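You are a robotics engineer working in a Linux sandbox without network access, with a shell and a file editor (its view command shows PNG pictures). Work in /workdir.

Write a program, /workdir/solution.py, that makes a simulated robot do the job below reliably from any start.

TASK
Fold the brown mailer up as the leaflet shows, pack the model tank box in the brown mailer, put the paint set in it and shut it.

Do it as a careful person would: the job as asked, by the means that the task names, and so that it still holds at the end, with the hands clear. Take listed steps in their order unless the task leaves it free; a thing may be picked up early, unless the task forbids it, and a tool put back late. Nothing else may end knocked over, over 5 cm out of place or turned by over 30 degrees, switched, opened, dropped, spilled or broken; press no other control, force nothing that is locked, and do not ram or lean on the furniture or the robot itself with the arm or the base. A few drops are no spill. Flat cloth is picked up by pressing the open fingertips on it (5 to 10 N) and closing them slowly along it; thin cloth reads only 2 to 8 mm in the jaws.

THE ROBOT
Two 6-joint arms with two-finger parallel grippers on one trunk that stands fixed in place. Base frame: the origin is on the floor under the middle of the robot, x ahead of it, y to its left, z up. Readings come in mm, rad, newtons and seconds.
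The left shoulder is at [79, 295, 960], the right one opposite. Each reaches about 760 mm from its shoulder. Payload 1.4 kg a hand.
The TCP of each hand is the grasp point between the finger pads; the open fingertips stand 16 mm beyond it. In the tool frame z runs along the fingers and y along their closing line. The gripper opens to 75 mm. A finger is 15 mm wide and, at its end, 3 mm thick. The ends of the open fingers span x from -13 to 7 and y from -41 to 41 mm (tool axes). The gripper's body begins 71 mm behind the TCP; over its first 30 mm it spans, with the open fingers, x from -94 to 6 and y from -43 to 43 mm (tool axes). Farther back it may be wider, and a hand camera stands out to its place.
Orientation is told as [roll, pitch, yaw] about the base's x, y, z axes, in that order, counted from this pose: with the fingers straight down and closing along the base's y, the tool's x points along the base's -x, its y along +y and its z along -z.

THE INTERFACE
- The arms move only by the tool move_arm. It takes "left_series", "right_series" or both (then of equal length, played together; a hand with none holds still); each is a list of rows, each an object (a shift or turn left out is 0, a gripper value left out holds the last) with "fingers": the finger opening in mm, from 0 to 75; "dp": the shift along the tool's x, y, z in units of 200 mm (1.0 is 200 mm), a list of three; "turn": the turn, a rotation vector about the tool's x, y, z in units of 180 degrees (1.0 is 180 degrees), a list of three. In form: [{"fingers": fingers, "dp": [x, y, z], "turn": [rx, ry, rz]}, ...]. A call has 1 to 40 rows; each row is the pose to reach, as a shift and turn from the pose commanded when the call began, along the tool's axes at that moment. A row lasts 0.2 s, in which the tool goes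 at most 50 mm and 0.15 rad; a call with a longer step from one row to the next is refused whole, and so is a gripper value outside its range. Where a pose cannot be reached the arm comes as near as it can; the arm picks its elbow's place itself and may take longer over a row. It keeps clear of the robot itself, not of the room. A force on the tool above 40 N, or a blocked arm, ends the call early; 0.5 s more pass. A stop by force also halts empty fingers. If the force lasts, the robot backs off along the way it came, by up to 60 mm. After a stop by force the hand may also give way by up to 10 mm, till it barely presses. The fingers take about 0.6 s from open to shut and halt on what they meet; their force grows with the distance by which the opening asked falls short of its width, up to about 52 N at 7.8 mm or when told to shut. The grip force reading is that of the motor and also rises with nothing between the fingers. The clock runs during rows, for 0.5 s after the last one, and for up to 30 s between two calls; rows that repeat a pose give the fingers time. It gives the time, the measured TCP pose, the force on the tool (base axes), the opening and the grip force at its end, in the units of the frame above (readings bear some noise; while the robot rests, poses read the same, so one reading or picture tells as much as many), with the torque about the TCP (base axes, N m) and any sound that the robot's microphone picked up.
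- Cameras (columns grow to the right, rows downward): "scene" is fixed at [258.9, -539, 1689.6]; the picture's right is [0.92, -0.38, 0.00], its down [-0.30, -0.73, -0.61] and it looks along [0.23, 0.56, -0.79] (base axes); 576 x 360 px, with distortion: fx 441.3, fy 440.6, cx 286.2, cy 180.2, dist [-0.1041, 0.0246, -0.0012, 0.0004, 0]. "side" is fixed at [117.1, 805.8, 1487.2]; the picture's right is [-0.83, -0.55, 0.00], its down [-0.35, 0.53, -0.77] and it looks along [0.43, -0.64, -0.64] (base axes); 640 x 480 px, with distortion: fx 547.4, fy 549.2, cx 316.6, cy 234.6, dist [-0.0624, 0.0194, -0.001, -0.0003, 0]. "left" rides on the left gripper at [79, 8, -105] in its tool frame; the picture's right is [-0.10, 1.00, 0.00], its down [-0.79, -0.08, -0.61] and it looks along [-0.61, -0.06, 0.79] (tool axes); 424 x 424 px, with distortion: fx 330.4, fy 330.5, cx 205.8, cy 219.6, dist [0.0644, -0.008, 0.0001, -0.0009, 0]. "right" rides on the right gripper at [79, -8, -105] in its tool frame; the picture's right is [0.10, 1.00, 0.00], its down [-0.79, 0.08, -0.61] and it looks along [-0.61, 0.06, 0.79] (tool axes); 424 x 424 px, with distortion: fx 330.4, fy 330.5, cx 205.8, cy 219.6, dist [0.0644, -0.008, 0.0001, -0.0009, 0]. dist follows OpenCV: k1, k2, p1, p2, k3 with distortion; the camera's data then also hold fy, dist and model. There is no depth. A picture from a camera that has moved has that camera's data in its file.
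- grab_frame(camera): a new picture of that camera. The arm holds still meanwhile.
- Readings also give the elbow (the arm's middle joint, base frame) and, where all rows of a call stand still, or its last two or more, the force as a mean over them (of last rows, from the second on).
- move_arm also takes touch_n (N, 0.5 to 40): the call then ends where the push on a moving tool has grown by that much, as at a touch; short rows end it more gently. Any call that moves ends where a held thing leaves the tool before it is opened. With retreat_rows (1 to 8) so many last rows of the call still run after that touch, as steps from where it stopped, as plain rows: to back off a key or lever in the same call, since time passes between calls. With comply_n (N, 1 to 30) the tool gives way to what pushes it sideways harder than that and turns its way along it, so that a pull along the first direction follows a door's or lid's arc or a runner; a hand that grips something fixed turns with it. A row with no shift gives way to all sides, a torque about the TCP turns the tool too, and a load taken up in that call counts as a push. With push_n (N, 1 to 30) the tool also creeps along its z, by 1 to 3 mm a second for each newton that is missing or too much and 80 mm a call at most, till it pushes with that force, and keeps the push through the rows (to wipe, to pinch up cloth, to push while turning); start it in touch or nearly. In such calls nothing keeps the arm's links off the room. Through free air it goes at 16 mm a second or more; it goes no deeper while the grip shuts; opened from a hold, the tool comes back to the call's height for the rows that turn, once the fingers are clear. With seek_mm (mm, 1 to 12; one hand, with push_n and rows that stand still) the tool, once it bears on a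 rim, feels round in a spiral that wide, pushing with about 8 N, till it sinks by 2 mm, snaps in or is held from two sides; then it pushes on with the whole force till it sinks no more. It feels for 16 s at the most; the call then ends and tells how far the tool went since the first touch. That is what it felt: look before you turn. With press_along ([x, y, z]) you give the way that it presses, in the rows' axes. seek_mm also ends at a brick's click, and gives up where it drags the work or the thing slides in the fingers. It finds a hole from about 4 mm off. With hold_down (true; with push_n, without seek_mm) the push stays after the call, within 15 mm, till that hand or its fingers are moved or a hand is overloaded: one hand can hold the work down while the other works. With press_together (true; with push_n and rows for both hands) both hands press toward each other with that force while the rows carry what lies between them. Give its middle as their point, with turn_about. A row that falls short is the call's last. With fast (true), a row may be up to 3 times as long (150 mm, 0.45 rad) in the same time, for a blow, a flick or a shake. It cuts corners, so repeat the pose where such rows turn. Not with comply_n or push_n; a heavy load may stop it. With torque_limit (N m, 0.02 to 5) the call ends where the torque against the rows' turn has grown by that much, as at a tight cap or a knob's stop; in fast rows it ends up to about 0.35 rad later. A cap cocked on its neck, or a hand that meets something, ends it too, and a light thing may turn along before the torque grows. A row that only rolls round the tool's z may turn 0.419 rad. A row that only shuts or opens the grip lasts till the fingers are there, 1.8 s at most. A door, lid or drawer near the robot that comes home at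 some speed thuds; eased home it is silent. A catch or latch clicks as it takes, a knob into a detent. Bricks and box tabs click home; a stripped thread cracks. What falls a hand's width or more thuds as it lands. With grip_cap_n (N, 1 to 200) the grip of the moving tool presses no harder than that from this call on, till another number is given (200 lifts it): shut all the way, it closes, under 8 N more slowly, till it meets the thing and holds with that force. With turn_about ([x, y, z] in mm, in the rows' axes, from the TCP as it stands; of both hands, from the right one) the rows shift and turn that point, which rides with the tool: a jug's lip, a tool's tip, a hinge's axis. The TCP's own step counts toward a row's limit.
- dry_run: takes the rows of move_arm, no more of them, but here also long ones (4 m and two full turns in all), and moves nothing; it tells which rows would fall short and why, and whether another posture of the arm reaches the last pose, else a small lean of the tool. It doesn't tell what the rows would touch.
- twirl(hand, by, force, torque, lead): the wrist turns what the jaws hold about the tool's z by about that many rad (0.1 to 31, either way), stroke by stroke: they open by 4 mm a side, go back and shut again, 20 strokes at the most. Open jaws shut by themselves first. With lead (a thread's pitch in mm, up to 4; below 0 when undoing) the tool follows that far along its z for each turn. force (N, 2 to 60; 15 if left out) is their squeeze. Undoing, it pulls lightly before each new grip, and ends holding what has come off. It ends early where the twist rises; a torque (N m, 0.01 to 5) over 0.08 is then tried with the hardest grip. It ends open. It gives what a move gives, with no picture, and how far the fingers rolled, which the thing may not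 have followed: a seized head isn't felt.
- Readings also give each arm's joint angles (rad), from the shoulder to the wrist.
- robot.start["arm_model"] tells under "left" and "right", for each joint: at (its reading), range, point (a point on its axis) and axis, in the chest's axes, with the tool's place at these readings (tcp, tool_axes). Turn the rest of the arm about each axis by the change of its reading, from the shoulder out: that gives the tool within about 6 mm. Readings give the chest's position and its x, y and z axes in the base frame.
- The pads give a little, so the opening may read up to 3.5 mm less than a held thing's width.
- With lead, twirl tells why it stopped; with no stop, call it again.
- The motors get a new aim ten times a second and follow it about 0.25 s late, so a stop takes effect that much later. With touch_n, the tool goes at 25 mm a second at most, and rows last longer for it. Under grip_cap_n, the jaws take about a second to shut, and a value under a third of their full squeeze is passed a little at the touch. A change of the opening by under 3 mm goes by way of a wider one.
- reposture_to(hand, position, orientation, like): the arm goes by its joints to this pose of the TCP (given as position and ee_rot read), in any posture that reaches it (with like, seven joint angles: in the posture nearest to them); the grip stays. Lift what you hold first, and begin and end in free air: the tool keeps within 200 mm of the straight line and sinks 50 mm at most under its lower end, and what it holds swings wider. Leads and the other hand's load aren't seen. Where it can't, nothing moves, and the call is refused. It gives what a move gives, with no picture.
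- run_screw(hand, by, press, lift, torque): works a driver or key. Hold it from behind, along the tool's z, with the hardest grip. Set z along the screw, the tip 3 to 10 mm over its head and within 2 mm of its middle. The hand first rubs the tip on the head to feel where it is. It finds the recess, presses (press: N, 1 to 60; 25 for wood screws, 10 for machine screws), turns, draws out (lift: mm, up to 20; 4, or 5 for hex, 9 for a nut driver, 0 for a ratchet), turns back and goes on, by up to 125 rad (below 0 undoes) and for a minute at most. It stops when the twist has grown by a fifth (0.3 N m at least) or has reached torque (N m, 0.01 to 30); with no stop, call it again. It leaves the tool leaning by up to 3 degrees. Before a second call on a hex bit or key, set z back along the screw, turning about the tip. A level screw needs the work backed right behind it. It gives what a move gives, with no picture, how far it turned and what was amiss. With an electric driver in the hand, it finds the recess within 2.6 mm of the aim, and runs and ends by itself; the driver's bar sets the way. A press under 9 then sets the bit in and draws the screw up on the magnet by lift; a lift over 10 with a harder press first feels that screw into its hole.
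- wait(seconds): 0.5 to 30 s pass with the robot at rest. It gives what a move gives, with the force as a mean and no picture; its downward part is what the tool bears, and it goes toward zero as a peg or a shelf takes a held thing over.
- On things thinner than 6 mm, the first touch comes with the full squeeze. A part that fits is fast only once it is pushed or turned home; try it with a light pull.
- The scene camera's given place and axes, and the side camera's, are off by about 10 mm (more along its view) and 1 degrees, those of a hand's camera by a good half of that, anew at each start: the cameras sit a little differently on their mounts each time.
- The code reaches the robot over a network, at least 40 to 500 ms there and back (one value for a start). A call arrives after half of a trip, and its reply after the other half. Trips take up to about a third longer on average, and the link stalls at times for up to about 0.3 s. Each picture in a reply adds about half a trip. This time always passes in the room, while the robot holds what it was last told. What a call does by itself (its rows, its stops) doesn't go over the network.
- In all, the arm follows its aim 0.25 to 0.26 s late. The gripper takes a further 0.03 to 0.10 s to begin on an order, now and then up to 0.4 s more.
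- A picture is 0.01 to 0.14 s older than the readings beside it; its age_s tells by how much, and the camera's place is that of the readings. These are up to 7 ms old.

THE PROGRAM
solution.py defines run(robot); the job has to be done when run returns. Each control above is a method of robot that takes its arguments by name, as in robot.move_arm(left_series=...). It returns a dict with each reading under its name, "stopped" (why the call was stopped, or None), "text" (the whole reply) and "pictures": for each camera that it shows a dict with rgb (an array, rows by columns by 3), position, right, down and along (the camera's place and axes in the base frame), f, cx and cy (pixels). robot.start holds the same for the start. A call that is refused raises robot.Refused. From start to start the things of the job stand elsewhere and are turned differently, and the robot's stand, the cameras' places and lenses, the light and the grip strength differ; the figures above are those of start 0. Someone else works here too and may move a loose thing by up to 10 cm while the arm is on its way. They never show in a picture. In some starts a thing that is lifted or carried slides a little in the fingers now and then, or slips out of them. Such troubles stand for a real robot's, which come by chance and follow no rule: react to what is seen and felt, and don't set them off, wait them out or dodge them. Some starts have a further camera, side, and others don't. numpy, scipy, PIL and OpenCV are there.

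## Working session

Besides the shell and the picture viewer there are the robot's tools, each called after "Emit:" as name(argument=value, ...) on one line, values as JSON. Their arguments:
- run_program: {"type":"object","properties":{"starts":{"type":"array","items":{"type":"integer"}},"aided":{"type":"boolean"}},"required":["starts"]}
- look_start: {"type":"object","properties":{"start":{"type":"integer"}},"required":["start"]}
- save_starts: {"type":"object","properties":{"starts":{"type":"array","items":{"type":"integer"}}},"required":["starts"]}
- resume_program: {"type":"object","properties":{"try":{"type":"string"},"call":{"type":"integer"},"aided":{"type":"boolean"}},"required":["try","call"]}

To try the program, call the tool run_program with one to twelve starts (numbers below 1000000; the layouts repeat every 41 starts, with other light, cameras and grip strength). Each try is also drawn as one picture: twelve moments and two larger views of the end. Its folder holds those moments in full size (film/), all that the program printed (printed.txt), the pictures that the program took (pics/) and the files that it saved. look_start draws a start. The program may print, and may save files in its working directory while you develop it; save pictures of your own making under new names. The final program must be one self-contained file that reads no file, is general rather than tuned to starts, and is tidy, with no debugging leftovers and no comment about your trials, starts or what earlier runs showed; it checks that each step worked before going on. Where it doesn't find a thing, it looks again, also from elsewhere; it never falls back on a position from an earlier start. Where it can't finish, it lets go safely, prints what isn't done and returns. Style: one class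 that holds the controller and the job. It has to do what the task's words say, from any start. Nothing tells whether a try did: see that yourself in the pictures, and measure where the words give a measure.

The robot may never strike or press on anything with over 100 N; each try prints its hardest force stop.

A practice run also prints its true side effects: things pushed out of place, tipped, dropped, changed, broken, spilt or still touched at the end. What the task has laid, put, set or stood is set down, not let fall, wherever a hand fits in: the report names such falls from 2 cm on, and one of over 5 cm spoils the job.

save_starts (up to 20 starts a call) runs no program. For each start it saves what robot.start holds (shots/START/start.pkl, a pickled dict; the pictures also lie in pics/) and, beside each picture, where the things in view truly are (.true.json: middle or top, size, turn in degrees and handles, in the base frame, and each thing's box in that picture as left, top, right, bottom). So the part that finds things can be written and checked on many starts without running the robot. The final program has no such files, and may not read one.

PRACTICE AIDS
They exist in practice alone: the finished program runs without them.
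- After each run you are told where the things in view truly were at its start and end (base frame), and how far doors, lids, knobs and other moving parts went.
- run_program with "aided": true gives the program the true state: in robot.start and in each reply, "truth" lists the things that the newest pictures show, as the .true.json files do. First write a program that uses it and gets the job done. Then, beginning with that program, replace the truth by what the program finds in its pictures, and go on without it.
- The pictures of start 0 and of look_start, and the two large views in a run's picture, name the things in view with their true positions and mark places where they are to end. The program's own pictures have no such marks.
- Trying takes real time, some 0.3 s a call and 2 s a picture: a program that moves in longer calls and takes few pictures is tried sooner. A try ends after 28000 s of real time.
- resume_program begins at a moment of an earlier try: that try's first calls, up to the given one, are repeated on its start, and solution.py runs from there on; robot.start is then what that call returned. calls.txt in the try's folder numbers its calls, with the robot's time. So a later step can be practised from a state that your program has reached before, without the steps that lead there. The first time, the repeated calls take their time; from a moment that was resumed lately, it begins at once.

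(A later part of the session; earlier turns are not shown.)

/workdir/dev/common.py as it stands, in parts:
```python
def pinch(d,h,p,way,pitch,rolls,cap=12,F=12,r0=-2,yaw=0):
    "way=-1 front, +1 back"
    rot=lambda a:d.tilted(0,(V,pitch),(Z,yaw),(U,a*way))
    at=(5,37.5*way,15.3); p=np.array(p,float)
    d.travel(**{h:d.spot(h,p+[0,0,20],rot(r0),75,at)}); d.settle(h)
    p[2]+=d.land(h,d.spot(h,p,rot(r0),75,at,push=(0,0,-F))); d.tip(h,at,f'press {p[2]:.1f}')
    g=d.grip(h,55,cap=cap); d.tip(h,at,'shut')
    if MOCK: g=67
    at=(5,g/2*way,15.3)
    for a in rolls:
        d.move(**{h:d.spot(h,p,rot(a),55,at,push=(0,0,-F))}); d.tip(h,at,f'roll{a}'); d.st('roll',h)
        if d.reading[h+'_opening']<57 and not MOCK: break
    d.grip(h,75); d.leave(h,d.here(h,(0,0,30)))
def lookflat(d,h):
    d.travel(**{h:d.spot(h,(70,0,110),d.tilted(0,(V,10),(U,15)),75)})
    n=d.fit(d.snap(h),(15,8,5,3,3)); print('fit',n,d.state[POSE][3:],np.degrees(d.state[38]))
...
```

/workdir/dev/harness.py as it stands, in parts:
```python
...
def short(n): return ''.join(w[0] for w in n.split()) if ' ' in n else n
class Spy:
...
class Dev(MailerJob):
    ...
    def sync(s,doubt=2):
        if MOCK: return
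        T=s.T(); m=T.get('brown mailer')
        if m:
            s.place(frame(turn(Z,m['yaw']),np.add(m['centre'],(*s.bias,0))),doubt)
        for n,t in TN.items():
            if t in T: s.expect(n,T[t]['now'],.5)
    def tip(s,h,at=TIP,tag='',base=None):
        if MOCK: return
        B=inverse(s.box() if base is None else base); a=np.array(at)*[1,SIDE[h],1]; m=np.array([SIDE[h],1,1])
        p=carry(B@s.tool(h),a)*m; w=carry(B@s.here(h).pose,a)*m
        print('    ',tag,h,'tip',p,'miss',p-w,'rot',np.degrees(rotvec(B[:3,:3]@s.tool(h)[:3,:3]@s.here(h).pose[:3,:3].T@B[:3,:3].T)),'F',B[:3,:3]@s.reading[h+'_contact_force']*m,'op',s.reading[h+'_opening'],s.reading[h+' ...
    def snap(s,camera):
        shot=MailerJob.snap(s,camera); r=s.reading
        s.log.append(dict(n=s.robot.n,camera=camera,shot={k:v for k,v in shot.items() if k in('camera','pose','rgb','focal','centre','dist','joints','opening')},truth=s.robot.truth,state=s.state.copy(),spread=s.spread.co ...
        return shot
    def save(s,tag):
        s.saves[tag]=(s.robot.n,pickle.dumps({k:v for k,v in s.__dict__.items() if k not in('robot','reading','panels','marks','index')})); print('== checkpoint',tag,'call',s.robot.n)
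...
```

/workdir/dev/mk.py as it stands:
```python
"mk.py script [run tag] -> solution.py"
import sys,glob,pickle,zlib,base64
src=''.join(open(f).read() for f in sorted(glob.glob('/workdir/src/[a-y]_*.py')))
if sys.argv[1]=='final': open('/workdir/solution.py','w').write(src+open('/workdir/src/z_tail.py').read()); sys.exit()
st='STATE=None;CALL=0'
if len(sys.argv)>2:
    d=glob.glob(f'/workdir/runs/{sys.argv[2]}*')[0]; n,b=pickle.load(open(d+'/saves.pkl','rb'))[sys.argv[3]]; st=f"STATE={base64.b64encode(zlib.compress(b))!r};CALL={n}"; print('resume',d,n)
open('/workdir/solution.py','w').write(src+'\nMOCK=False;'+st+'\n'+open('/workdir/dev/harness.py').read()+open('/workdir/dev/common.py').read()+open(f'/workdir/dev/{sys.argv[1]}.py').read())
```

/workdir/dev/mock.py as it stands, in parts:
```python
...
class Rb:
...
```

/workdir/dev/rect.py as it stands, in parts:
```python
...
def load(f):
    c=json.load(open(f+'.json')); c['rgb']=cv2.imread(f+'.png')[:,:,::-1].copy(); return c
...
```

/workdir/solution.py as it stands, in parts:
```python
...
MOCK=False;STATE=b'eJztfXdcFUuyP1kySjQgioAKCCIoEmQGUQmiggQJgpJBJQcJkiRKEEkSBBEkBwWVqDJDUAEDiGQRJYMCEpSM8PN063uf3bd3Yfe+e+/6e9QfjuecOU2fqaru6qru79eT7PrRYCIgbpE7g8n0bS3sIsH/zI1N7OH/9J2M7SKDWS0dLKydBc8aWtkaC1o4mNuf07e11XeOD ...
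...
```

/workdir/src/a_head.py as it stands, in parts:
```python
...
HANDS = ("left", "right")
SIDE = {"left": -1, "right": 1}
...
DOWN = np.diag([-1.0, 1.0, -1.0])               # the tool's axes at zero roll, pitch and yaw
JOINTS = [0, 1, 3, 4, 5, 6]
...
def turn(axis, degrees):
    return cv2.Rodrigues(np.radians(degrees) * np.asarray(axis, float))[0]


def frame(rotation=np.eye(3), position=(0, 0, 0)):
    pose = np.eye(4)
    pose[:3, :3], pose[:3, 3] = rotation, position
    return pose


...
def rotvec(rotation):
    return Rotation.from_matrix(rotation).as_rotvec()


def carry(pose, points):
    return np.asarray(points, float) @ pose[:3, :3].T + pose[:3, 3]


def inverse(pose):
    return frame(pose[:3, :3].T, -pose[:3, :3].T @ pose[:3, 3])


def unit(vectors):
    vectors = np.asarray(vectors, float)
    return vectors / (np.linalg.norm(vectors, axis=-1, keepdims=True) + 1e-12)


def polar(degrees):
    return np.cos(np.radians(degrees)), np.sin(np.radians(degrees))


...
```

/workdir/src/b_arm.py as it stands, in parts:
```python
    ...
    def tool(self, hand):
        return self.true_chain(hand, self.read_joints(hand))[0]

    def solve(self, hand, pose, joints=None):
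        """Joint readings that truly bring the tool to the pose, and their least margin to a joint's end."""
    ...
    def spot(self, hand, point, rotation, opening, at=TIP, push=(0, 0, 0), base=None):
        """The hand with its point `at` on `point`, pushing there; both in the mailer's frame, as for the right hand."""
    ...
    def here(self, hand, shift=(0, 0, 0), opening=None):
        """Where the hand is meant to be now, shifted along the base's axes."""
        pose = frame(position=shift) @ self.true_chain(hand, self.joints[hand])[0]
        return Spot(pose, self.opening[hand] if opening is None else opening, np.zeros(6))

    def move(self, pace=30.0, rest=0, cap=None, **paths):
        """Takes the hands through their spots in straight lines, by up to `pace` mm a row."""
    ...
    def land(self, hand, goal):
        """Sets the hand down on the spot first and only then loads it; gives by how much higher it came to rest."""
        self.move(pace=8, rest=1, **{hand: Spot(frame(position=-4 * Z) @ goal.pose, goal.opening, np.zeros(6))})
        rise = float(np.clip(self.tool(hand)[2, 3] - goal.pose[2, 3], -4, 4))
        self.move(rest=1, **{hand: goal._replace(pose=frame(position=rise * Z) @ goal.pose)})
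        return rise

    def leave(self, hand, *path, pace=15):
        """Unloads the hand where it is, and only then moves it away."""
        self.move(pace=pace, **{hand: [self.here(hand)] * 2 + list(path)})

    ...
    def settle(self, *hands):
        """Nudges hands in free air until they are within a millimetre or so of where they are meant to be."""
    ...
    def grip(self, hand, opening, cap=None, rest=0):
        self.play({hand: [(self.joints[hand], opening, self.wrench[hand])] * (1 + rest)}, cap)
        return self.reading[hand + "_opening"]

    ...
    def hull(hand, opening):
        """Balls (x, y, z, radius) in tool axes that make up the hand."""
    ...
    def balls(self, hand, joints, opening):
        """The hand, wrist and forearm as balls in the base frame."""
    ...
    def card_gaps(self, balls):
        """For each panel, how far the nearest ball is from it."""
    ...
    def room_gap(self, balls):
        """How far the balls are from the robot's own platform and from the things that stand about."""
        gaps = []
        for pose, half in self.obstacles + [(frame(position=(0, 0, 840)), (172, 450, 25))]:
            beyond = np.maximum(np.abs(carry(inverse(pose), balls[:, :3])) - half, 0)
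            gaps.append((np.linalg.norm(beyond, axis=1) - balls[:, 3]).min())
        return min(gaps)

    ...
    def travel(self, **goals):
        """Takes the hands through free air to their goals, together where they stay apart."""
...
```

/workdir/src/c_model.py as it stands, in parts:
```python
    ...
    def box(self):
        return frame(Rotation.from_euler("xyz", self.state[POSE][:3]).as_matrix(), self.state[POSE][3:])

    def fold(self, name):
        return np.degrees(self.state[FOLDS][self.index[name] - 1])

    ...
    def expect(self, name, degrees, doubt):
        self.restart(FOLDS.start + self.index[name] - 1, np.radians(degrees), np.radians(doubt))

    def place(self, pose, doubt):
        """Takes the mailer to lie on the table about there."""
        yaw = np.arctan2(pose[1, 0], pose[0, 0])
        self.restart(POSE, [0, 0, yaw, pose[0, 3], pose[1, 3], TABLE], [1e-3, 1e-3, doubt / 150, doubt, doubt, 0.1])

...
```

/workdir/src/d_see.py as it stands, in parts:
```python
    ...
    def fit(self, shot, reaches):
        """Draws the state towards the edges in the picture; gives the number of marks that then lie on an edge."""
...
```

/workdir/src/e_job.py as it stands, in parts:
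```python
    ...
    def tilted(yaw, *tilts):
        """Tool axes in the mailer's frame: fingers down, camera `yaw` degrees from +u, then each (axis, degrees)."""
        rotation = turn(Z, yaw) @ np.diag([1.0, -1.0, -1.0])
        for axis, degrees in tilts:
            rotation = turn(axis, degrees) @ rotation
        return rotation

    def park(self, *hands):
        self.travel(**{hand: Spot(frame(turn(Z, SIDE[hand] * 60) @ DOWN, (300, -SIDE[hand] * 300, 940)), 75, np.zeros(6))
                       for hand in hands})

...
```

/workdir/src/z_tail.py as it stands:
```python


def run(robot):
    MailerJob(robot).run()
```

```bash
cd /workdir; cat > dev/scan.py <<'E'
import sys; sys.argv=['x']
exec(open('/workdir/dev/mock.py').read().split("if __name__")[0])
def job(x=400,y=0,yaw=-90,**folds):
    d=Dev(Spy(Rb())); d.place(frame(turn(Z,yaw),(x,y,750)),1)
    for h in HANDS: d.joints[h]=d.solve(h,frame(turn(Z,SIDE[h]*60)@DOWN,(300,-SIDE[h]*300,940)))[0]
    for k,v in folds.items():
        for n in d.index:
            if short(n)==k: d.expect(n,v,1)
    return d
def chk(d,h,s,cards=False):
    q,m=d.solve(h,s.pose); e=d.arms[h]['range']; mm=np.degrees(np.minimum(q-e[:,0],e[:,1]-q)); b=d.balls(h,q,s.opening); nf=len(d.hull(h,0))-27
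    if m==-1: return 'NOIK'
    r=d.room_gap(b); t=(b[nf:,2]-b[nf:,3]).min()-750; cb=d.card_gaps(b[nf:])
    return f"J{JOINTS[mm.argmin()]+1}:{mm.min():.0f}"+f" room{r:.0f}"*int(r<40)+f" tab{t:.0f}"*int(t<25)+(f" {short(d.panels[cb.argmin()].name)}{cb.min():.0f}"*int(cb.min()<15))
E
cat > /tmp/t.py <<'E'
exec(open('/workdir/dev/scan.py').read())
for x in (390,410,430):
  d=job(x)
  for lean in (20,28,35):
    print(x,lean,[ (p,y,chk(d,'left',d.spot('left',(30,-118,3),d.tilted(0,(V,p),(U,lean)),30))) for p,y in ((0,0),(15,0),(30,0))])
d=job(410)
for al in (60,80,90):
  for psi in (95,110,125):
    c,s=polar(al); c2,s2=polar(psi)
    P=(30,51.5-103*c-48*c2,103*s+48*s2)
    print(al,psi,[(p,chk(d,'left',d.spot('left',P,d.tilted(0,(V,p),(U,90-psi)),3))) for p in (0,15,30)])
print('ear')
for x in (390,410,430):
 for a in (45,55,65,120,128):
  d=job(x,back=a,front=90); c,s=polar(a)
  print(x,a,[(p,chk(d,'right',d.spot('right',(112,51.5+38*c,38*s),d.tilted(0,(V,p),(U,a-90)),3))) for p in (30,40,50,60)])
E
python3 /tmp/t.py
```

```text
390 20 [(0, 0, 'J4:58 room14'), (15, 0, 'J4:42 room3'), (30, 0, 'J4:28 room-16')]
390 28 [(0, 0, 'J4:54 room0'), (15, 0, 'J4:37 room-12'), (30, 0, 'J4:23 room-31')]
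390 35 [(0, 0, 'J4:52 room-17'), (15, 0, 'J4:34 room-27'), (30, 0, 'J4:20 room-35')]
410 20 [(0, 0, 'J4:60 room19'), (15, 0, 'J4:44 room9'), (30, 0, 'J4:31 room-4')]
410 28 [(0, 0, 'J4:56 room-0'), (15, 0, 'J4:39 room-12'), (30, 0, 'J4:26 room-27')]
410 35 [(0, 0, 'J4:53 room-15'), (15, 0, 'J4:36 room-28'), (30, 0, 'J4:23 room-35')]
430 20 [(0, 0, 'J4:63 room29'), (15, 0, 'J4:47 room20'), (30, 0, 'J4:34 room11')]
430 28 [(0, 0, 'J4:58 room5'), (15, 0, 'J4:42 room-5'), (30, 0, 'J4:29 room-10')]
430 35 [(0, 0, 'J4:54 room-15'), (15, 0, 'J4:38 room-27'), (30, 0, 'J4:25 room-25')]
60 95 [(0, 'J5:-1'), (15, 'J5:19'), (30, 'J5:34')]
60 110 [(0, 'NOIK'), (15, 'NOIK'), (30, 'J5:7')]
60 125 [(0, 'NOIK'), (15, 'NOIK'), (30, 'NOIK')]
80 95 [(0, 'NOIK'), (15, 'J5:7'), (30, 'J5:25')]
80 110 [(0, 'NOIK'), (15, 'NOIK'), (30, 'NOIK')]
80 125 [(0, 'NOIK'), (15, 'NOIK'), (30, 'NOIK')]
90 95 [(0, 'NOIK'), (15, 'J5:-2'), (30, 'J5:21')]
90 110 [(0, 'NOIK'), (15, 'NOIK'), (30, 'NOIK')]
90 125 [(0, 'NOIK'), (15, 'NOIK'), (30, 'NOIK')]
ear
390 45 [(30, 'NOIK'), (40, 'NOIK'), (50, 'NOIK'), (60, 'NOIK')]
390 55 [(30, 'NOIK'), (40, 'NOIK'), (50, 'J5:-4 tab15 rw5'), (60, 'J5:6 tab-6')]
390 65 [(30, 'J5:6 rw-5'), (40, 'J5:14 rw-1'), (50, 'J5:20 tab20 rw5'), (60, 'J5:26 tab-3')]
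390 120 [(30, 'J4:37 rw-5'), (40, 'J4:35 rw-1'), (50, 'J4:34 rw5'), (60, 'J6:34 tab4')]
390 128 [(30, 'J4:29 rw-5'), (40, 'J4:27 rw-1'), (50, 'J4:27 tab22 rw5'), (60, 'J4:29 tab2')]
410 45 [(30, 'NOIK'), (40, 'NOIK'), (50, 'NOIK'), (60, 'NOIK')]
410 55 [(30, 'NOIK'), (40, 'NOIK'), (50, 'NOIK'), (60, 'J5:-5 tab-6')]
410 65 [(30, 'J5:-6 rw-5'), (40, 'J5:6 rw-1'), (50, 'J5:14 tab20 rw5'), (60, 'J5:20 tab-3')]
410 120 [(30, 'J4:42 rw-5'), (40, 'J4:39 rw-1'), (50, 'J4:39 rw5'), (60, 'J6:34 tab4')]
410 128 [(30, 'J4:34 rw-5'), (40, 'J4:32 rw-1'), (50, 'J4:32 tab22 rw5'), (60, 'J4:34 tab2')]
430 45 [(30, 'NOIK'), (40, 'NOIK'), (50, 'NOIK'), (60, 'NOIK')]
430 55 [(30, 'NOIK'), (40, 'NOIK'), (50, 'NOIK'), (60, 'NOIK')]
430 65 [(30, 'NOIK'), (40, 'NOIK'), (50, 'J5:5 tab20 rw5'), (60, 'J5:13 tab-3')]
430 120 [(30, 'J4:47 rw-5'), (40, 'J4:44 rw-1'), (50, 'J7:44 rw5'), (60, 'J6:33 tab4')]
430 128 [(30, 'J4:38 rw-5'), (40, 'J4:37 rw-1'), (50, 'J4:37 tab22 rw5'), (60, 'J6:34 tab2')]
```

```bash
cd /workdir; python3 - <<'E'
p='dev/common.py'; s=open(p).read()
s=s.replace("""d.tip(h,at,f'roll{a}'); d.st('roll',h)
        if d.reading[h+'_opening']<57 and not MOCK: break""","""d.st(f"roll{a} op {d.reading[h+'_opening']} N {d.reading[h+'_grip_force']}",h)
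        if d.reading[h+'_opening']<57 and not MOCK: break""")
open(p,'w').write(s)
E
cat > dev/s2.py <<'E'
def script(d):
    h='right'
    for kw in (dict(pitch=30,cap=4.5,r0=-3,yaw=-5),dict(pitch=30,cap=9,r0=-5,yaw=-6),dict(pitch=42,cap=6,r0=-3,yaw=-8)):
        lookflat(d,h); print(kw)
        pinch(d,h,(96,37.5,3),1,rolls=(3,7,13,22,38),F=12,**kw); d.st('free',h); d.sync()
        if d.fold('back')>5: break
    d.save('b1')
E
python3 dev/mk.py s2 024 f1; python3 dev/mock.py | grep -E "room|BODY|table|TROUB"
```

```text
resume /workdir/runs/024_start6 39
land:205 r n4 J6:46   bodytable11 fing ro:-1,base:2,rbe:2,rw:5 
land:207 r n3 J6:46   bodytable11 fing ro:-1,base:2,rbe:2,rw:5 
pinch:687 r n1 J6:46   bodytable11 fing rbe:-3,ro:-1,base:2,back:4 
pinch:691 r n1 J6:47   bodytable14 fing rbe:-2,ro:-1,base:2 
pinch:691 r n1 J6:48   bodytable15 fing ro:-2,base:3,rbe:3 
pinch:691 r n1 J6:49   bodytable17 fing ro:-2,base:3 
pinch:691 r n2 J7:50   bodytable18 fing ro:-3,base:3 
pinch:691 r n3 J4:36   bodytable18 fing ro:-3,base:3 
pinch:693 r n1 J4:36   bodytable18 fing ro:-3,base:-1 
leave:212 r n6 J4:36   bodytable18 fing ro:-3,base:-1 
```

Emit:
resume_program(try="024_start6", call=39, aided=true)

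```text
start 6: the program ran to its end; ended at 113 s after 45 calls; force stops 0; side effects: none; picture: runs/029_start6/film.png
truly, at the start (base frame, mm): brown mailer middle [359.0, -21.0, 751.0], turned -83.0 degrees; model tank box middle [369.0, 354.0, 760.0], turned -59.0 degrees; brown mailer inside top [363.0, -20.0, 753.0], turned -83.0 degrees; paint set middle [631.0, -86.0, 758.0], turned -169.0 degrees; brown mailer left wall top middle [342.0, 131.0, 751.0], turned to -0.0 degrees (shut 90.0, open 0.0); brown mailer right front ear middle [292.0, -137.0, 751.0], turned to -0.0 degrees (shut 90.0, open 0.0); brown mailer left inner wall middle [338.0, 164.0, 751.0], turned to -0.0 degrees (shut 90.0, open 0.0); brown mailer left outer wall middle [346.0, 97.0, 751.0], turned to 0.0 degrees (shut 90.0, open 0.0); brown mailer right outer wall middle [373.0, -139.0, 751.0], turned to 0.0 degrees (shut 90.0, open 0.0); brown mailer left front ear middle [267.0, 77.0, 751.0], turned to -0.0 degrees (shut 90.0, open 0.0); brown mailer front wall middle [278.0, -30.0, 751.0], turned to 0.0 degrees (shut 90.0, open 0.0); brown mailer right wall top middle [377.0, -173.0, 751.0], turned to -0.0 degrees (shut 90.0, open 0.0); brown mailer right inner wall middle [381.0, -206.0, 751.0], turned to -0.0 degrees (shut 90.0, open 0.0); brown mailer left back ear middle [427.0, 95.0, 751.0], turned to 0.0 degrees (shut 90.0, open 0.0); brown mailer right back ear middle [452.0, -119.0, 751.0], turned to 0.0 degrees (shut 90.0, open 0.0); brown mailer back wall middle [441.0, -12.0, 751.0], turned to -0.0 degrees (shut 90.0, open 0.0)
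truly, at the end (base frame, mm): brown mailer middle [383.0, -7.0, 751.0], turned -88.0 degrees; model tank box middle [369.0, 354.0, 760.0], turned -59.0 degrees; brown mailer inside top [387.0, -7.0, 753.0], turned -88.0 degrees; paint set middle [651.0, -90.0, 758.0], turned -170.0 degrees; brown mailer right back ear middle [468.0, -112.0, 752.0], turned to 0.4 degrees (shut 90.0, open 0.0); brown mailer right outer wall middle [388.0, -126.0, 752.0], turned to 0.0 degrees (shut 90.0, open 0.0); brown mailer right wall top middle [389.0, -160.0, 752.0], turned to 0.1 degrees (shut 90.0, open 0.0); brown mailer right lid wing middle [549.0, -101.0, 752.0], turned to 1.3 degrees (shut 90.0, open 0.0); brown mailer right inner wall middle [390.0, -193.0, 752.0], turned to 0.0 degrees (shut 90.0, open 0.0); brown mailer back wall middle [466.0, -4.0, 751.0], turned to 0.0 degrees (shut 90.0, open 0.0); brown mailer lid middle [546.0, -1.0, 752.0], turned to 0.0 degrees (shut 90.0, open 0.0); brown mailer right front ear middle [307.0, -117.0, 758.0], turned to 0.1 degrees (shut 90.0, open 0.0); brown mailer front wall middle [303.0, -10.0, 758.0], turned to 12.2 degrees (shut 90.0, open 0.0); brown mailer tuck flap middle [622.0, 1.0, 752.0], turned to -0.1 degrees (shut 90.0, open 0.0); brown mailer left back ear middle [460.0, 103.0, 752.0], turned to 0.0 degrees (shut 90.0, open 0.0); brown mailer left lid wing middle [542.0, 98.0, 752.0], turned to -0.0 degrees (shut 90.0, open 0.0)
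truly, parts that move: brown mailer left wall top turns from 90 (shut) to 0 (open) degrees: -0 at the start, -0 to -0 on the way, -0 at the end; brown mailer right front ear turns from 90 (shut) to 0 (open) degrees: -0 at the start, -0 to 0.1 on the way, 0.1 at the end; brown mailer left inner wall turns from 90 (shut) to 0 (open) degrees: -0 at the start, -0 to -0 on the way, -0 at the end; brown mailer left outer wall turns from 90 (shut) to 0 (open) degrees: 0 at the start, 0 to 0.2 on the way, 0 at the end; brown mailer right outer wall turns from 90 (shut) to 0 (open) degrees: 0 at the start, 0 to 0.1 on the way, 0 at the end; brown mailer left front ear turns from 90 (shut) to 0 (open) degrees: -0 at the start, -0 to 0.1 on the way, 0.1 at the end; brown mailer front wall turns from 90 (shut) to 0 (open) degrees: 0 at the start, 0 to 12.2 on the way, 12.2 at the end; brown mailer right wall top turns from 90 (shut) to 0 (open) degrees: -0 at the start, -0 to 0.1 on the way, 0.1 at the end
fit 272 [387.2  -6.9 750. ] -84.35317187163525
{'pitch': 30, 'cap': 4.5, 'r0': -3, 'yaw': -5}
     press 3.4 right tip [99.6 37.5  1.4] miss [ 3.6 -0.  -2. ] rot [ 0.8 -0.7  0.7] F [-0.7 -2.1 11.8] op 74.6 0.0
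     shut right tip [99.4 37.9  1.4] miss [ 3.4  0.5 -2. ] rot [ 0.9 -0.6  0.7] F [ 0.8 -1.2 11.1] op 69.8 5.1
[47 t71] roll3 op 69.9 N 4.4 ([387.0, -10.0, 752.0], -85.0, 0) front=12.2 back=5.1 rbe=5.7
[49 t72] roll7 op 69.6 N 3.2 ([387.0, -10.0, 752.0], -85.0, 0) front=12.2 back=8.3 rbe=9.9
[51 t74] roll13 op 58.5 N 0.0 ([388.0, -11.0, 751.0], -85.0, 0) front=12.2 rw=1.3
[53 t75] roll22 op 54.9 N 0.1 ([388.0, -11.0, 752.0], -85.0, 0) front=12.2 rw=1.3
[56 t78] free ([387.0, -10.0, 752.0], -86.0, 0) front=12.2 rw=1.3
fit 270 [388.4  -7.3 750. ] -85.11697790987601
{'pitch': 30, 'cap': 9, 'r0': -5, 'yaw': -6}
     press 6.7 right tip [99.2 36.5  4.6] miss [ 3.2 -1.  -2. ] rot [ 0.4 -0.6  1.3] F [-0.4 -0.6 11.4] op 74.5 0.0
     shut right tip [100.1  43.7   2. ] miss [ 4.1  6.2 -4.7] rot [ 2.3 -1.   1.4] F [ 0.1 -0.9  7.9] op 56.3 3.5
[66 t89] roll3 op 56.1 N 2.8 ([388.0, -8.0, 752.0], -87.0, 0) front=12.2 back=5.4 rbe=8.4 rw=1.3
[69 t92] free ([382.0, -7.0, 751.0], -88.0, 0) front=12.2 rbe=2.0 rw=1.3
fit 269 [383.8  -4.6 750. ] -87.70422695009876
{'pitch': 42, 'cap': 6, 'r0': -3, 'yaw': -8}
     press 4.0 right tip [99.  37.5  1.3] miss [ 3.  -0.  -2.8] rot [ 1.  -0.8  0.7] F [ 0.3 -2.1 11.2] op 74.9 0.0
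     shut right tip [98.8 37.8  1.3] miss [ 2.8  0.4 -2.7] rot [ 1.  -0.8  0.6] F [ 1.  -0.6 10.9] op 70.4 6.2
[79 t108] roll3 op 60.0 N 0.0 ([384.0, -8.0, 752.0], -88.0, 0) front=12.2 rw=1.3
[81 t110] roll7 op 55.0 N 0.1 ([385.0, -8.0, 752.0], -88.0, 0) front=12.2 rw=1.3
[84 t113] free ([383.0, -7.0, 751.0], -88.0, 0) front=12.2 rw=1.3
== checkpoint b1 call 84
real s 94
```

```bash
cd /workdir
cat dev/top.py | head -30; python3 - <<'E'
import json,glob,numpy as np
for n in range(41):
    T={}
    for f in glob.glob(f'/workdir/shots/{n}/pics/*.true.json'):
        for t in json.load(open(f))['things']: T[t['name']]=t
    L=[t for k,t in T.items() if 'leaf' in k]; m=T.get('brown mailer'); a=T.get('model tank box'); p=T.get('paint set')
    f=lambda t:(int(t['centre'][0]),int(t['centre'][1]),int(t['yaw'])) if t else None
    print(n,'M',f(m),'T',f(a),'P',f(p),'L',f(L[0]) if L else None)
E
```

```text
from rect import *
import glob
def top(c,s=0.4):
    y,x=np.meshgrid(np.arange(650,-450,-1/s),np.arange(900,100,-1/s))
    P=np.stack([x,y,x*0+750],-1); m=proj(c,P).astype(np.float32)
    return cv2.remap(c['rgb'][:,:,::-1],m[...,0],m[...,1],cv2.INTER_LINEAR)
ims=[]
for s in range(int(sys.argv[1]),int(sys.argv[2])):
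    a=top(load(f'../shots/{s}/pics/000_scene')); b=top(load(f'../shots/{s}/pics/000_side'))
    ga,gb=a.max(2).astype(int),b.max(2).astype(int)
    im=np.where(((ga<60)&(gb>ga))[...,None],b,a).copy()
    for x in range(200,900,100): cv2.line(im,(0,int((900-x)*.4)),(8,int((900-x)*.4)),(0,255,255),1)
    cv2.line(im,(0,240),(440,240),(0,200,0),1); cv2.line(im,(260,0),(260,320),(0,200,0),1)
    cv2.putText(im,str(s),(10,20),0,.7,(0,255,255),2); ims.append(im)
while len(ims)%4: ims.append(ims[0]*0)
cv2.imwrite('/tmp/m.png',np.vstack([np.hstack(ims[i:i+4]) for i in range(0,len(ims),4)]))
0 M (451, -37, -124) T (397, 373, -110) P (744, -78, 180) L (661, 434, -89)
1 M (441, 35, -84) T (449, 315, -140) P (556, -229, -12) L None
2 M (356, -88, -91) T (424, 237, -168) P (584, -287, -34) L None
3 M (349, -78, -59) T (423, 310, -158) P (614, -260, -13) L None
4 M (454, -48, -87) T (373, 231, 65) P (659, -290, 70) L (621, 332, -93)
5 M (470, -118, -70) T (468, 260, -98) P (662, -249, 88) L None
6 M (359, -21, -83) T (369, 354, -59) P (631, -86, -169) L None
7 M (444, 130, -117) T (403, 473, -8) P (569, -124, -10) L None
8 M (349, 1, -99) T (409, 294, -100) P (493, -244, 148) L None
9 M (456, 76, -101) T (555, 393, -166) P (767, -129, 140) L None
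10 M (328, -25, -118) T (384, 339, 44) P (599, -282, -118) L None
11 M (391, 108, -103) T (483, 381, -79) P (536, -116, 102) L None
12 M (363, -13, -88) T (434, 338, 78) P (593, -220, 4) L (665, 378, -86)
13 M (471, -92, -74) T (521, 225, -25) P (644, -257, 29) L None
14 M (458, 8, -67) T (633, 314, -71) P (773, -122, 55) L None
15 M (352, -45, -82) T (354, 335, 98) P (644, -171, 157) L None
16 M (387, 73, -100) T (291, 315, 15) P (561, -141, 175) L (605, 436, -91)
17 M (345, -36, -87) T (398, 228, 156) P (651, -258, 27) L (635, 336, -87)
18 M (483, -31, 14) T (381, 296, -120) P (682, -157, 89) L None
19 M (419, -96, -88) T (452, 211, 92) P (593, -261, 10) L None
20 M (353, 33, -95) T (427, 425, -105) P (647, -105, 141) L None
21 M (466, 30, 14) T (483, 345, -40) P (528, -206, 119) L None
22 M (470, -41, -77) T (453, 366, 20) P (648, -216, 38) L None
23 M (367, -165, -83) T (512, 138, 85) P (607, -278, 28) L (683, 263, -87)
24 M (417, 3, -70) T (519, 394, -165) P (603, -148, 140) L None
25 M (330, 101, -98) T (378, 413, 142) P (457, -197, 173) L (645, 435, -90)
26 M (336, 17, -71) T (270, 345, -109) P (478, -173, -99) L (580, 418, -97)
27 M (312, -88, -83) T (442, 224, -57) P (496, -279, 17) L (631, 339, -89)
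28 M (321, 99, -81) T (403, 352, -113) P (583, -114, 66) L None
29 M (502, 38, 67) T (522, 400, 42) P (778, -221, 106) L None
30 M (289, 29, -111) T (376, 435, -77) P (573, -122, -64) L (625, 371, -85)
31 M (452, 117, -95) T (474, 398, 135) P (605, -96, 8) L None
32 M (367, -10, -92) T (440, 268, -35) P (568, -231, -57) L None
33 M (305, 57, -99) T (446, 275, -77) P (481, -174, -151) L None
34 M (411, -54, -78) T (521, 312, 136) P (679, -205, -18) L None
35 M (354, -37, -105) T (408, 240, -61) P (419, -288, 33) L None
36 M (421, -121, -85) T (446, 348, 60) P (650, -277, 6) L None
37 M (462, -80, -56) T (450, 283, -81) P (669, -209, -153) L None
38 M (396, 11, 150) T (373, 271, 12) P (514, -253, -61) L None
39 M (486, 66, -101) T (392, 362, 78) P (750, -150, 178) L None
40 M (379, -60, -82) T (448, 194, -66) P (546, -227, -6) L (625, 312, -86)
```

```bash
cd /workdir; cat >> dev/common.py <<'E'
def drag(d,target,L=9):
    now=d.box(); c=now[:3,3]
    dy=np.degrees(rotvec(target[:3,:3]@now[:3,:3].T))[2]
    h='left' if c[1]+target[1,3]>0 else 'right'
    way=(d.arms[h]['points'][0]-(c+target[:3,3])/2)*SIDE[h]
    b=np.degrees(np.arctan2(way[1],way[0]))-dy/2
    R=d.tilted(0,(V,15)); at=(5,0,15.3); F=np.array((0,0,-L))
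    B0=frame(turn(Z,b),c); B1=frame(turn(Z,b+dy),target[:3,3]); p=np.array([0,0,3.])
    d.travel(**{h:d.spot(h,(0,0,25),R,75,at,base=B0)})
    p[2]+=d.land(h,d.spot(h,p,R,75,at,F,base=B0)); d.tip(h,at,'press',B0)
    pull=B1[:3,:3].T@unit(B1[:3,3]-c)*[SIDE[h],1,1]*0.45*L
    for k in range(3):
        d.move(pace=15,rest=1,**{h:d.spot(h,p,R,75,at,F+pull,base=B1)}); d.tip(h,at,'dragged',B1)
        miss=carry(inverse(B1)@d.tool(h),at)*[SIDE[h],1,0]
        if np.linalg.norm(miss)<5: break
        pull=pull-0.12*miss
    d.leave(h,d.here(h,(0,0,30))); d.place(target,10)
    return h
def wall(u,r,al,phi,off=0):
    c,s=polar(al); c2,s2=polar(al+phi)
    return np.array([u,51.5-103*c-r*c2-off*s2,1.5+103*s+r*s2-off*c2])
E
cat > dev/s2.py <<'E'
def script(d):
    A,B='left','right'
    for k in range(2):
        h=drag(d,frame(turn(Z,-90),(425,-20,750)))
        d.travel(**{h:d.spot(h,(70,0,110),d.tilted(0,(V,10),(U,15)),75)}); d.fit(d.snap(h),(40,25,15,8,5,3,3)); d.st('dragged')
    d.park(B); lookflat(d,A); d.save('placed')
    pinch(d,A,(30,-43,3),-1,35,(36,),cap=9); d.st('free',A); d.sync()
    if MOCK: d.expect('front',12,1)
    lookflat(d,A); d.save('f1')
E
cat > dev/s3.py <<'E'
def script(d):
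    A,B='left','right'
    if MOCK: d.place(frame(turn(Z,-90),(425,-20,750)),1); d.expect('front',12,1); d.park(A,B)
    RB=d.tilted(0,(V,30),(U,5)); at=(5,0,15.3)
    d.travel(**{B:d.spot(B,(70,92,25),RB,0,at)}); d.land(B,d.spot(B,(70,92,3),RB,0,at,push=(0,0,-9))); d.tip(B,at,'hold')
    a0=d.fold('front'); lean=16; u=28; pitch=18; R=d.tilted(0,(V,pitch),(U,lean)); top=90-lean
    down=np.array([0,np.sin(np.radians(lean)),-np.cos(np.radians(lean))])
    depth=min(25,(wall(u,60.3,0,a0,1.5)[2]-2)/-down[2]); ao=lambda g:(5,g/2,15.3)
    P=lambda a,dd=depth:wall(u,60.3,0,a,1.5)+dd*down
    d.travel(**{A:d.spot(A,P(a0)+[0,-10,22],R,60,ao(60))})
    d.move(pace=10,**{A:d.spot(A,P(a0)+[0,-7,0],R,60,ao(60))}); d.settle(A); d.tip(A,ao(60),'before')
    d.move(pace=6,**{A:[d.spot(A,P(a0),R,60,ao(60))]+[d.spot(A,P(a),R,60,ao(60),push=(0,2,0)) for a in np.linspace(a0,top,6)]}); d.tip(A,ao(60),'arc'); d.st('arc',A)
    d.move(pace=10,**{A:[d.spot(A,P(top,30),R,60,ao(60))]+[d.spot(A,P(top,30),R,g,ao(g)) for g in (45,30,15)]+[d.spot(A,P(top,30),R,0,ao(3))]},cap=200); d.grip(A,0); d.tip(A,ao(3),'firm'); d.st('firm',A)
    S=lambda al,phi,F=0:d.spot(A,wall(u,30.3,al,phi),d.tilted(0,(V,pitch),(U,90-al-phi)),0,at,push=(0,0,-F))
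    d.move(**{A:[S(al,phi) for al,phi in ((15,60),(30,48),(45,37))]}); d.st('lift','side')
    d.move(**{A:[S(al,phi) for al,phi in ((60,26),(75,15))]}); d.st('lift','side'); d.tip(A,at,'top'); d.tip(B,at,'hold')
    d.leave(B,d.spot(B,(130,100,60),RB,0,at)); d.park(B)
    d.move(**{A:[S(al,phi) for al,phi in ((60,26),(45,40),(30,55),(15,72),(0,90))]}); d.st('down','side')
    d.move(**{A:[S(0,phi,3) for phi in (100,110,120)]}); d.st('bent','side')
    d.move(**{A:[S(0,phi) for phi in (105,90)]}); d.grip(A,40); d.leave(A,d.here(A,(0,0,50))); d.st('free','side'); d.sync()
    d.save('f2')
E
python3 dev/mk.py s3; python3 dev/mock.py; python3 dev/mk.py s2 022 cal0
```

```text
script:736 l n14 J5:16    fing  
script:736 r n14 J5:14    fing  
script:738 r n10 J5:25    fing  
land:205 r n5 J7:50    fing back:-2 
land:207 r n3 J7:50    fing back:-2 
script:743 l n10 J5:28    fing  
script:744 l n3 J4:57    fing front:5 
script:745 l n18 J4:58    fing front:-3 
script:746 l n6 J4:63    fing  
script:746 l n1 J4:63    fing  
script:748 l n3 J5:47    fing  
script:749 l n2 J5:22  ARM36  fing  
leave:212 r n9 J7:42  ARM36  fing back:-2 
script:750 r n9 J5:22    fing  
script:751 l n5 J5:35    fing  
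TROUBLE the left hand cannot reach [397.   8. 792.]
  File "solution.py", line 752, in script
    d.move(**{A:[S(0,phi,3) for phi in (100,110,120)]}); d.st('bent','side')
    ~~~~~~^^^^^^^^^^^^^^^^^^^^^^^^^^^^^^^^^^^^^^^^^^^^^
  File "solution.py", line 197, in move
    raise Trouble(f"the {hand} hand cannot reach {np.round(pose[:3, 3])}")

resume /workdir/runs/022_start6 16
```

Emit:
resume_program(try="022_start6", call=16, aided=true)

```text
start 6: the program ran to its end; ended at 73 s after 30 calls; force stops 0; side effects: none; picture: runs/030_start6/film.png
truly, at the start (base frame, mm): brown mailer middle [359.0, -21.0, 751.0], turned -83.0 degrees; model tank box middle [369.0, 354.0, 760.0], turned -59.0 degrees; brown mailer inside top [363.0, -20.0, 753.0], turned -83.0 degrees; paint set middle [631.0, -86.0, 758.0], turned -169.0 degrees; brown mailer left wall top middle [342.0, 131.0, 751.0], turned to -0.0 degrees (shut 90.0, open 0.0); brown mailer right front ear middle [292.0, -137.0, 751.0], turned to -0.0 degrees (shut 90.0, open 0.0); brown mailer left inner wall middle [338.0, 164.0, 751.0], turned to -0.0 degrees (shut 90.0, open 0.0); brown mailer left outer wall middle [346.0, 97.0, 751.0], turned to 0.0 degrees (shut 90.0, open 0.0); brown mailer right outer wall middle [373.0, -139.0, 751.0], turned to 0.0 degrees (shut 90.0, open 0.0); brown mailer left front ear middle [267.0, 77.0, 751.0], turned to -0.0 degrees (shut 90.0, open 0.0); brown mailer front wall middle [278.0, -30.0, 751.0], turned to 0.0 degrees (shut 90.0, open 0.0); brown mailer right wall top middle [377.0, -173.0, 751.0], turned to -0.0 degrees (shut 90.0, open 0.0); brown mailer right inner wall middle [381.0, -206.0, 751.0], turned to -0.0 degrees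 (shut 90.0, open 0.0); brown mailer left back ear middle [427.0, 95.0, 751.0], turned to 0.0 degrees (shut 90.0, open 0.0); brown mailer right back ear middle [452.0, -119.0, 751.0], turned to 0.0 degrees (shut 90.0, open 0.0); brown mailer back wall middle [441.0, -12.0, 751.0], turned to -0.0 degrees (shut 90.0, open 0.0)
truly, at the end (base frame, mm): brown mailer middle [416.0, -23.0, 751.0], turned -87.0 degrees; model tank box middle [369.0, 354.0, 760.0], turned -59.0 degrees; brown mailer inside top [420.0, -22.0, 753.0], turned -87.0 degrees; paint set middle [679.0, -104.0, 758.0], turned -165.0 degrees; brown mailer left outer wall middle [411.0, 96.0, 752.0], turned to 0.0 degrees (shut 90.0, open 0.0); brown mailer left front ear middle [331.0, 81.0, 755.0], turned to 0.0 degrees (shut 90.0, open 0.0); brown mailer left wall top middle [409.0, 130.0, 752.0], turned to -0.0 degrees (shut 90.0, open 0.0); brown mailer left back ear middle [492.0, 88.0, 752.0], turned to 0.0 degrees (shut 90.0, open 0.0); brown mailer front wall middle [335.0, -26.0, 755.0], turned to 7.5 degrees (shut 90.0, open 0.0); brown mailer back wall middle [498.0, -19.0, 752.0], turned to 0.0 degrees (shut 90.0, open 0.0); brown mailer left inner wall middle [408.0, 163.0, 752.0], turned to 0.0 degrees (shut 90.0, open 0.0); brown mailer left lid wing middle [574.0, 84.0, 752.0], turned to 0.1 degrees (shut 90.0, open 0.0); brown mailer lid middle [578.0, -15.0, 752.0], turned to -0.0 degrees (shut 90.0, open 0.0); brown mailer right outer wall middle [421.0, -141.0, 752.0], turned to 0.1 degrees (shut 90.0, open 0.0); brown mailer right front ear middle [341.0, -133.0, 755.0], turned to 0.0 degrees (shut 90.0, open 0.0); brown mailer right back ear middle [501.0, -126.0, 752.0],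 turned to 0.0 degrees (shut 90.0, open 0.0)
truly, parts that move: brown mailer left wall top turns from 90 (shut) to 0 (open) degrees: -0 at the start, -0 to -0 on the way, -0 at the end; brown mailer right front ear turns from 90 (shut) to 0 (open) degrees: -0 at the start, -0 to -0 on the way, 0 at the end; brown mailer left inner wall turns from 90 (shut) to 0 (open) degrees: -0 at the start, -0 to -0 on the way, 0 at the end; brown mailer left outer wall turns from 90 (shut) to 0 (open) degrees: 0 at the start, 0 to 0.1 on the way, 0 at the end; brown mailer right outer wall turns from 90 (shut) to 0 (open) degrees: 0 at the start, 0 to 0.1 on the way, 0.1 at the end; brown mailer left front ear turns from 90 (shut) to 0 (open) degrees: -0 at the start, -0 to -0 on the way, 0 at the end; brown mailer front wall turns from 90 (shut) to 0 (open) degrees: 0 at the start, 0 to 7.5 on the way, 7.5 at the end; brown mailer right wall top turns from 90 (shut) to 0 (open) degrees: -0 at the start, -0 to -0 on the way, 0 at the end
     press right tip [ 1.5 -2.   3.2] miss [ 1.5 -2.  -0.8] rot [-0.1 -0.3  0.1] F [0.3 1.1 6.6] op 74.7 0.1
     dragged right tip [6.4 0.3 2.4] miss [ 6.4  0.3 -1.6] rot [ 0.1 -1.2 -0.2] F [ 8.3 -2.1 11.2] op 74.7 0.0
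     dragged right tip [3.6 1.5 2.6] miss [ 3.6  1.5 -1.4] rot [ 0.2 -1.  -0.3] F [ 5.9 -2.1  9.8] op 74.8 0.1
[24 t38] dragged ([406.0, -25.0, 752.0], -85.0, 0) 
     press right tip [ 2.5 -0.1  2.8] miss [ 2.4 -0.1 -0.5] rot [-0.1 -0.3  0.1] F [-0.2  0.4  9.1] op 74.8 0.1
     dragged right tip [3.2 0.3 2.5] miss [ 3.2  0.3 -0.7] rot [ 0.1 -1.   0.8] F [ 5.5 -1.4  9.4] op 74.8 0.1
[31 t49] dragged ([417.0, -22.0, 751.0], -88.0, 0) 
fit 251 [417.9 -17.8 750. ] -86.7435160560964
== checkpoint placed call 34
     press 4.9 left tip [ 32.9 -45.7   3. ] miss [ 2.9 -2.6 -2. ] rot [-0.6  0.4  0.6] F [ 0.   2.7 12.3] op 74.9 0.1
     shut left tip [ 33.5 -45.1   2.9] miss [ 3.5 -2.1 -2.1] rot [-0.7  0.4  0.8] F [ 0.3  0.9 12.9] op 68.1 5.3
[41 t68] roll36 op 56.0 N 0.1 ([416.0, -22.0, 751.0], -87.0, 0) front=7.5
[44 t70] free ([416.0, -23.0, 751.0], -87.0, 0) front=7.5
fit 246 [416.  -19.7 750. ] -86.91414267109656
== checkpoint f1 call 46
real s 108
```

```bash
cd /workdir; python3 - <<'E'
p='dev/s3.py'; s=open(p).read()
s=s.replace("if MOCK: d.place(frame(turn(Z,-90),(425,-20,750)),1); d.expect('front',12,1); d.park(A,B)","")
s=s.replace("pitch=18","pitch=22")
s=s.replace("""    d.move(**{A:[S(0,phi,3)""","""    d.place(frame(turn(Z,-80),(395,0,750)),3); d.expect('back',45,5)
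    d.move(**{A:[S(0,90)]+[S(0,phi,3)""")
open(p,'w').write(s)
E
python3 dev/mk.py s3 030 f1; python3 dev/mock.py
```

```text
resume /workdir/runs/030_start6 46
script:738 r n10 J5:23    fing  
land:205 r n5 J7:45    fing back:-2 
land:207 r n3 J7:45    fing back:-2 
script:743 l n6 J4:53    fing  
script:744 l n3 J4:52    fing front:5 
script:745 l n18 J4:53    fing front:-2 
script:746 l n7 J4:58    fing  
script:746 l n1 J4:58    fing  
script:748 l n3 J5:54    fing  
script:749 l n2 J5:31    fing  
leave:212 r n9 J7:37    fing back:-2 
script:750 r n9 J5:19    fing  
script:751 l n5 J5:43    fing  
script:753 l n8 J5:30    fing  
script:754 l n6 J5:38    fing  
script:754 l n1 J4:65    fing  
leave:212 l n6 J5:57    fing  
== checkpoint f2 call 46
```

Emit:
resume_program(try="030_start6", call=46, aided=true)

```text
start 6: the program ran to its end; ended at 109 s after 26 calls; force stops 0; side effects: none; picture: runs/031_start6/film.png
truly, at the start (base frame, mm): brown mailer middle [359.0, -21.0, 751.0], turned -83.0 degrees; model tank box middle [369.0, 354.0, 760.0], turned -59.0 degrees; brown mailer inside top [363.0, -20.0, 753.0], turned -83.0 degrees; paint set middle [631.0, -86.0, 758.0], turned -169.0 degrees; brown mailer left wall top middle [342.0, 131.0, 751.0], turned to -0.0 degrees (shut 90.0, open 0.0); brown mailer right front ear middle [292.0, -137.0, 751.0], turned to -0.0 degrees (shut 90.0, open 0.0); brown mailer left inner wall middle [338.0, 164.0, 751.0], turned to -0.0 degrees (shut 90.0, open 0.0); brown mailer left outer wall middle [346.0, 97.0, 751.0], turned to 0.0 degrees (shut 90.0, open 0.0); brown mailer right outer wall middle [373.0, -139.0, 751.0], turned to 0.0 degrees (shut 90.0, open 0.0); brown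 mailer left front ear middle [267.0, 77.0, 751.0], turned to -0.0 degrees (shut 90.0, open 0.0); brown mailer front wall middle [278.0, -30.0, 751.0], turned to 0.0 degrees (shut 90.0, open 0.0); brown mailer right wall top middle [377.0, -173.0, 751.0], turned to -0.0 degrees (shut 90.0, open 0.0); brown mailer right inner wall middle [381.0, -206.0, 751.0], turned to -0.0 degrees (shut 90.0, open 0.0); brown mailer left back ear middle [427.0, 95.0, 751.0], turned to 0.0 degrees (shut 90.0, open 0.0); brown mailer right back ear middle [452.0, -119.0, 751.0], turned to 0.0 degrees (shut 90.0, open 0.0); brown mailer back wall middle [441.0, -12.0, 751.0], turned to -0.0 degrees (shut 90.0, open 0.0)
truly, at the end (base frame, mm): brown mailer middle [437.0, -11.0, 751.0], turned -96.0 degrees; model tank box middle [369.0, 354.0, 760.0], turned -59.0 degrees; brown mailer inside top [441.0, -12.0, 753.0], turned -96.0 degrees; paint set middle [691.0, -129.0, 758.0], turned -164.0 degrees; brown mailer front wall middle [356.0, -3.0, 755.0], turned to 5.9 degrees (shut 90.0, open 0.0); brown mailer left front ear middle [369.0, 104.0, 755.0], turned to 0.2 degrees (shut 90.0, open 0.0); brown mailer right front ear middle [346.0, -110.0, 755.0], turned to 0.0 degrees (shut 90.0, open 0.0); brown mailer left outer wall middle [450.0, 107.0, 752.0], turned to 0.0 degrees (shut 90.0, open 0.0); brown mailer left wall top middle [454.0, 141.0, 752.0], turned to -0.0 degrees (shut 90.0, open 0.0); brown mailer right outer wall middle [425.0, -130.0, 752.0], turned to 0.4 degrees (shut 90.0, open 0.0); brown mailer back wall middle [519.0, -20.0, 751.0], turned to -0.0 degrees (shut 90.0, open 0.0); brown mailer left inner wall middle [457.0, 173.0, 752.0], turned to 0.0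 degrees (shut 90.0, open 0.0); brown mailer right wall top middle [421.0, -163.0, 752.0], turned to -0.0 degrees (shut 90.0, open 0.0); brown mailer left back ear middle [529.0, 87.0, 752.0], turned to 0.0 degrees (shut 90.0, open 0.0); brown mailer right back ear middle [506.0, -127.0, 752.0], turned to 0.3 degrees (shut 90.0, open 0.0); brown mailer right inner wall middle [418.0, -196.0, 752.0], turned to -0.0 degrees (shut 90.0, open 0.0)
truly, parts that move: brown mailer left wall top turns from 90 (shut) to 0 (open) degrees: -0 at the start, -0 to -0 on the way, -0 at the end; brown mailer right front ear turns from 90 (shut) to 0 (open) degrees: -0 at the start, -0 to -0 on the way, 0 at the end; brown mailer left inner wall turns from 90 (shut) to 0 (open) degrees: -0 at the start, -0 to -0 on the way, 0 at the end; brown mailer left outer wall turns from 90 (shut) to 0 (open) degrees: 0 at the start, 0 to 0.1 on the way, 0 at the end; brown mailer right outer wall turns from 90 (shut) to 0 (open) degrees: 0 at the start, 0 to 0.4 on the way, 0.4 at the end; brown mailer left front ear turns from 90 (shut) to 0 (open) degrees: -0 at the start, -0 to 0.2 on the way, 0.2 at the end; brown mailer front wall turns from 90 (shut) to 0 (open) degrees: 0 at the start, 0 to 9.9 on the way, 5.9 at the end; brown mailer right wall top turns from 90 (shut) to 0 (open) degrees: -0 at the start, -0 to -0 on the way, -0 at the end
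     hold right tip [71.5 89.9  0.9] miss [ 1.5 -2.1 -1.8] rot [-0.1 -0.5  0.1] F [-0.6 -0.1  7.6] op 0.1 38.0
     before left tip [  29.5 -118.5    3.1] miss [ 1.5 -1.7  1.1] rot [-0.4  0.4 -0.1] F [ 4.  -4.2  7.2] op 59.9 0.4
     arc left tip [ 46.4 -86.6  41.6] miss [ 18.4 -18.7 -11.6] rot [-3.7  3.8  0. ] F [ 5.4 -6.6 -0.1] op 60.4 1.9
[55 t88] arc ([430.0, -16.0, 761.0], -92.0, 10) front=9.9 back=9.9
     firm left tip [ 30.3 -62.2  27.7] miss [ 2.3 -0.9 -2.5] rot [-0.3  0.3 -0.3] F [-1.5  2.5 -2. ] op 0.0 40.0
[58 t91] firm ([439.0, -12.0, 752.0], -96.0, 0) front=5.9
[60 t92] lift ([439.0, -12.0, 752.0], -96.0, 0) front=5.9
[62 t94] lift ([439.0, -12.0, 752.0], -96.0, 0) front=5.9
     top left tip [ 27.3  25.3 132.6] miss [-0.7  0.5  1.4] rot [-0.2  0.1  0. ] F [ 3.3 -5.7 -0.9] op 0.0 39.9
     hold right tip [73.4 98.5  0.8] miss [ 3.4  6.5 -1.9] rot [ 1.9 -1.   0.1] F [-0.2  0.1  7. ] op 0.1 37.9
[66 t101] down ([437.0, -11.0, 751.0], -96.0, 0) front=5.9
[68 t103] bent ([437.0, -11.0, 751.0], -96.0, 0) front=5.9
[72 t108] free ([437.0, -11.0, 751.0], -96.0, 0) front=5.9
== checkpoint f2 call 72
real s 76
```

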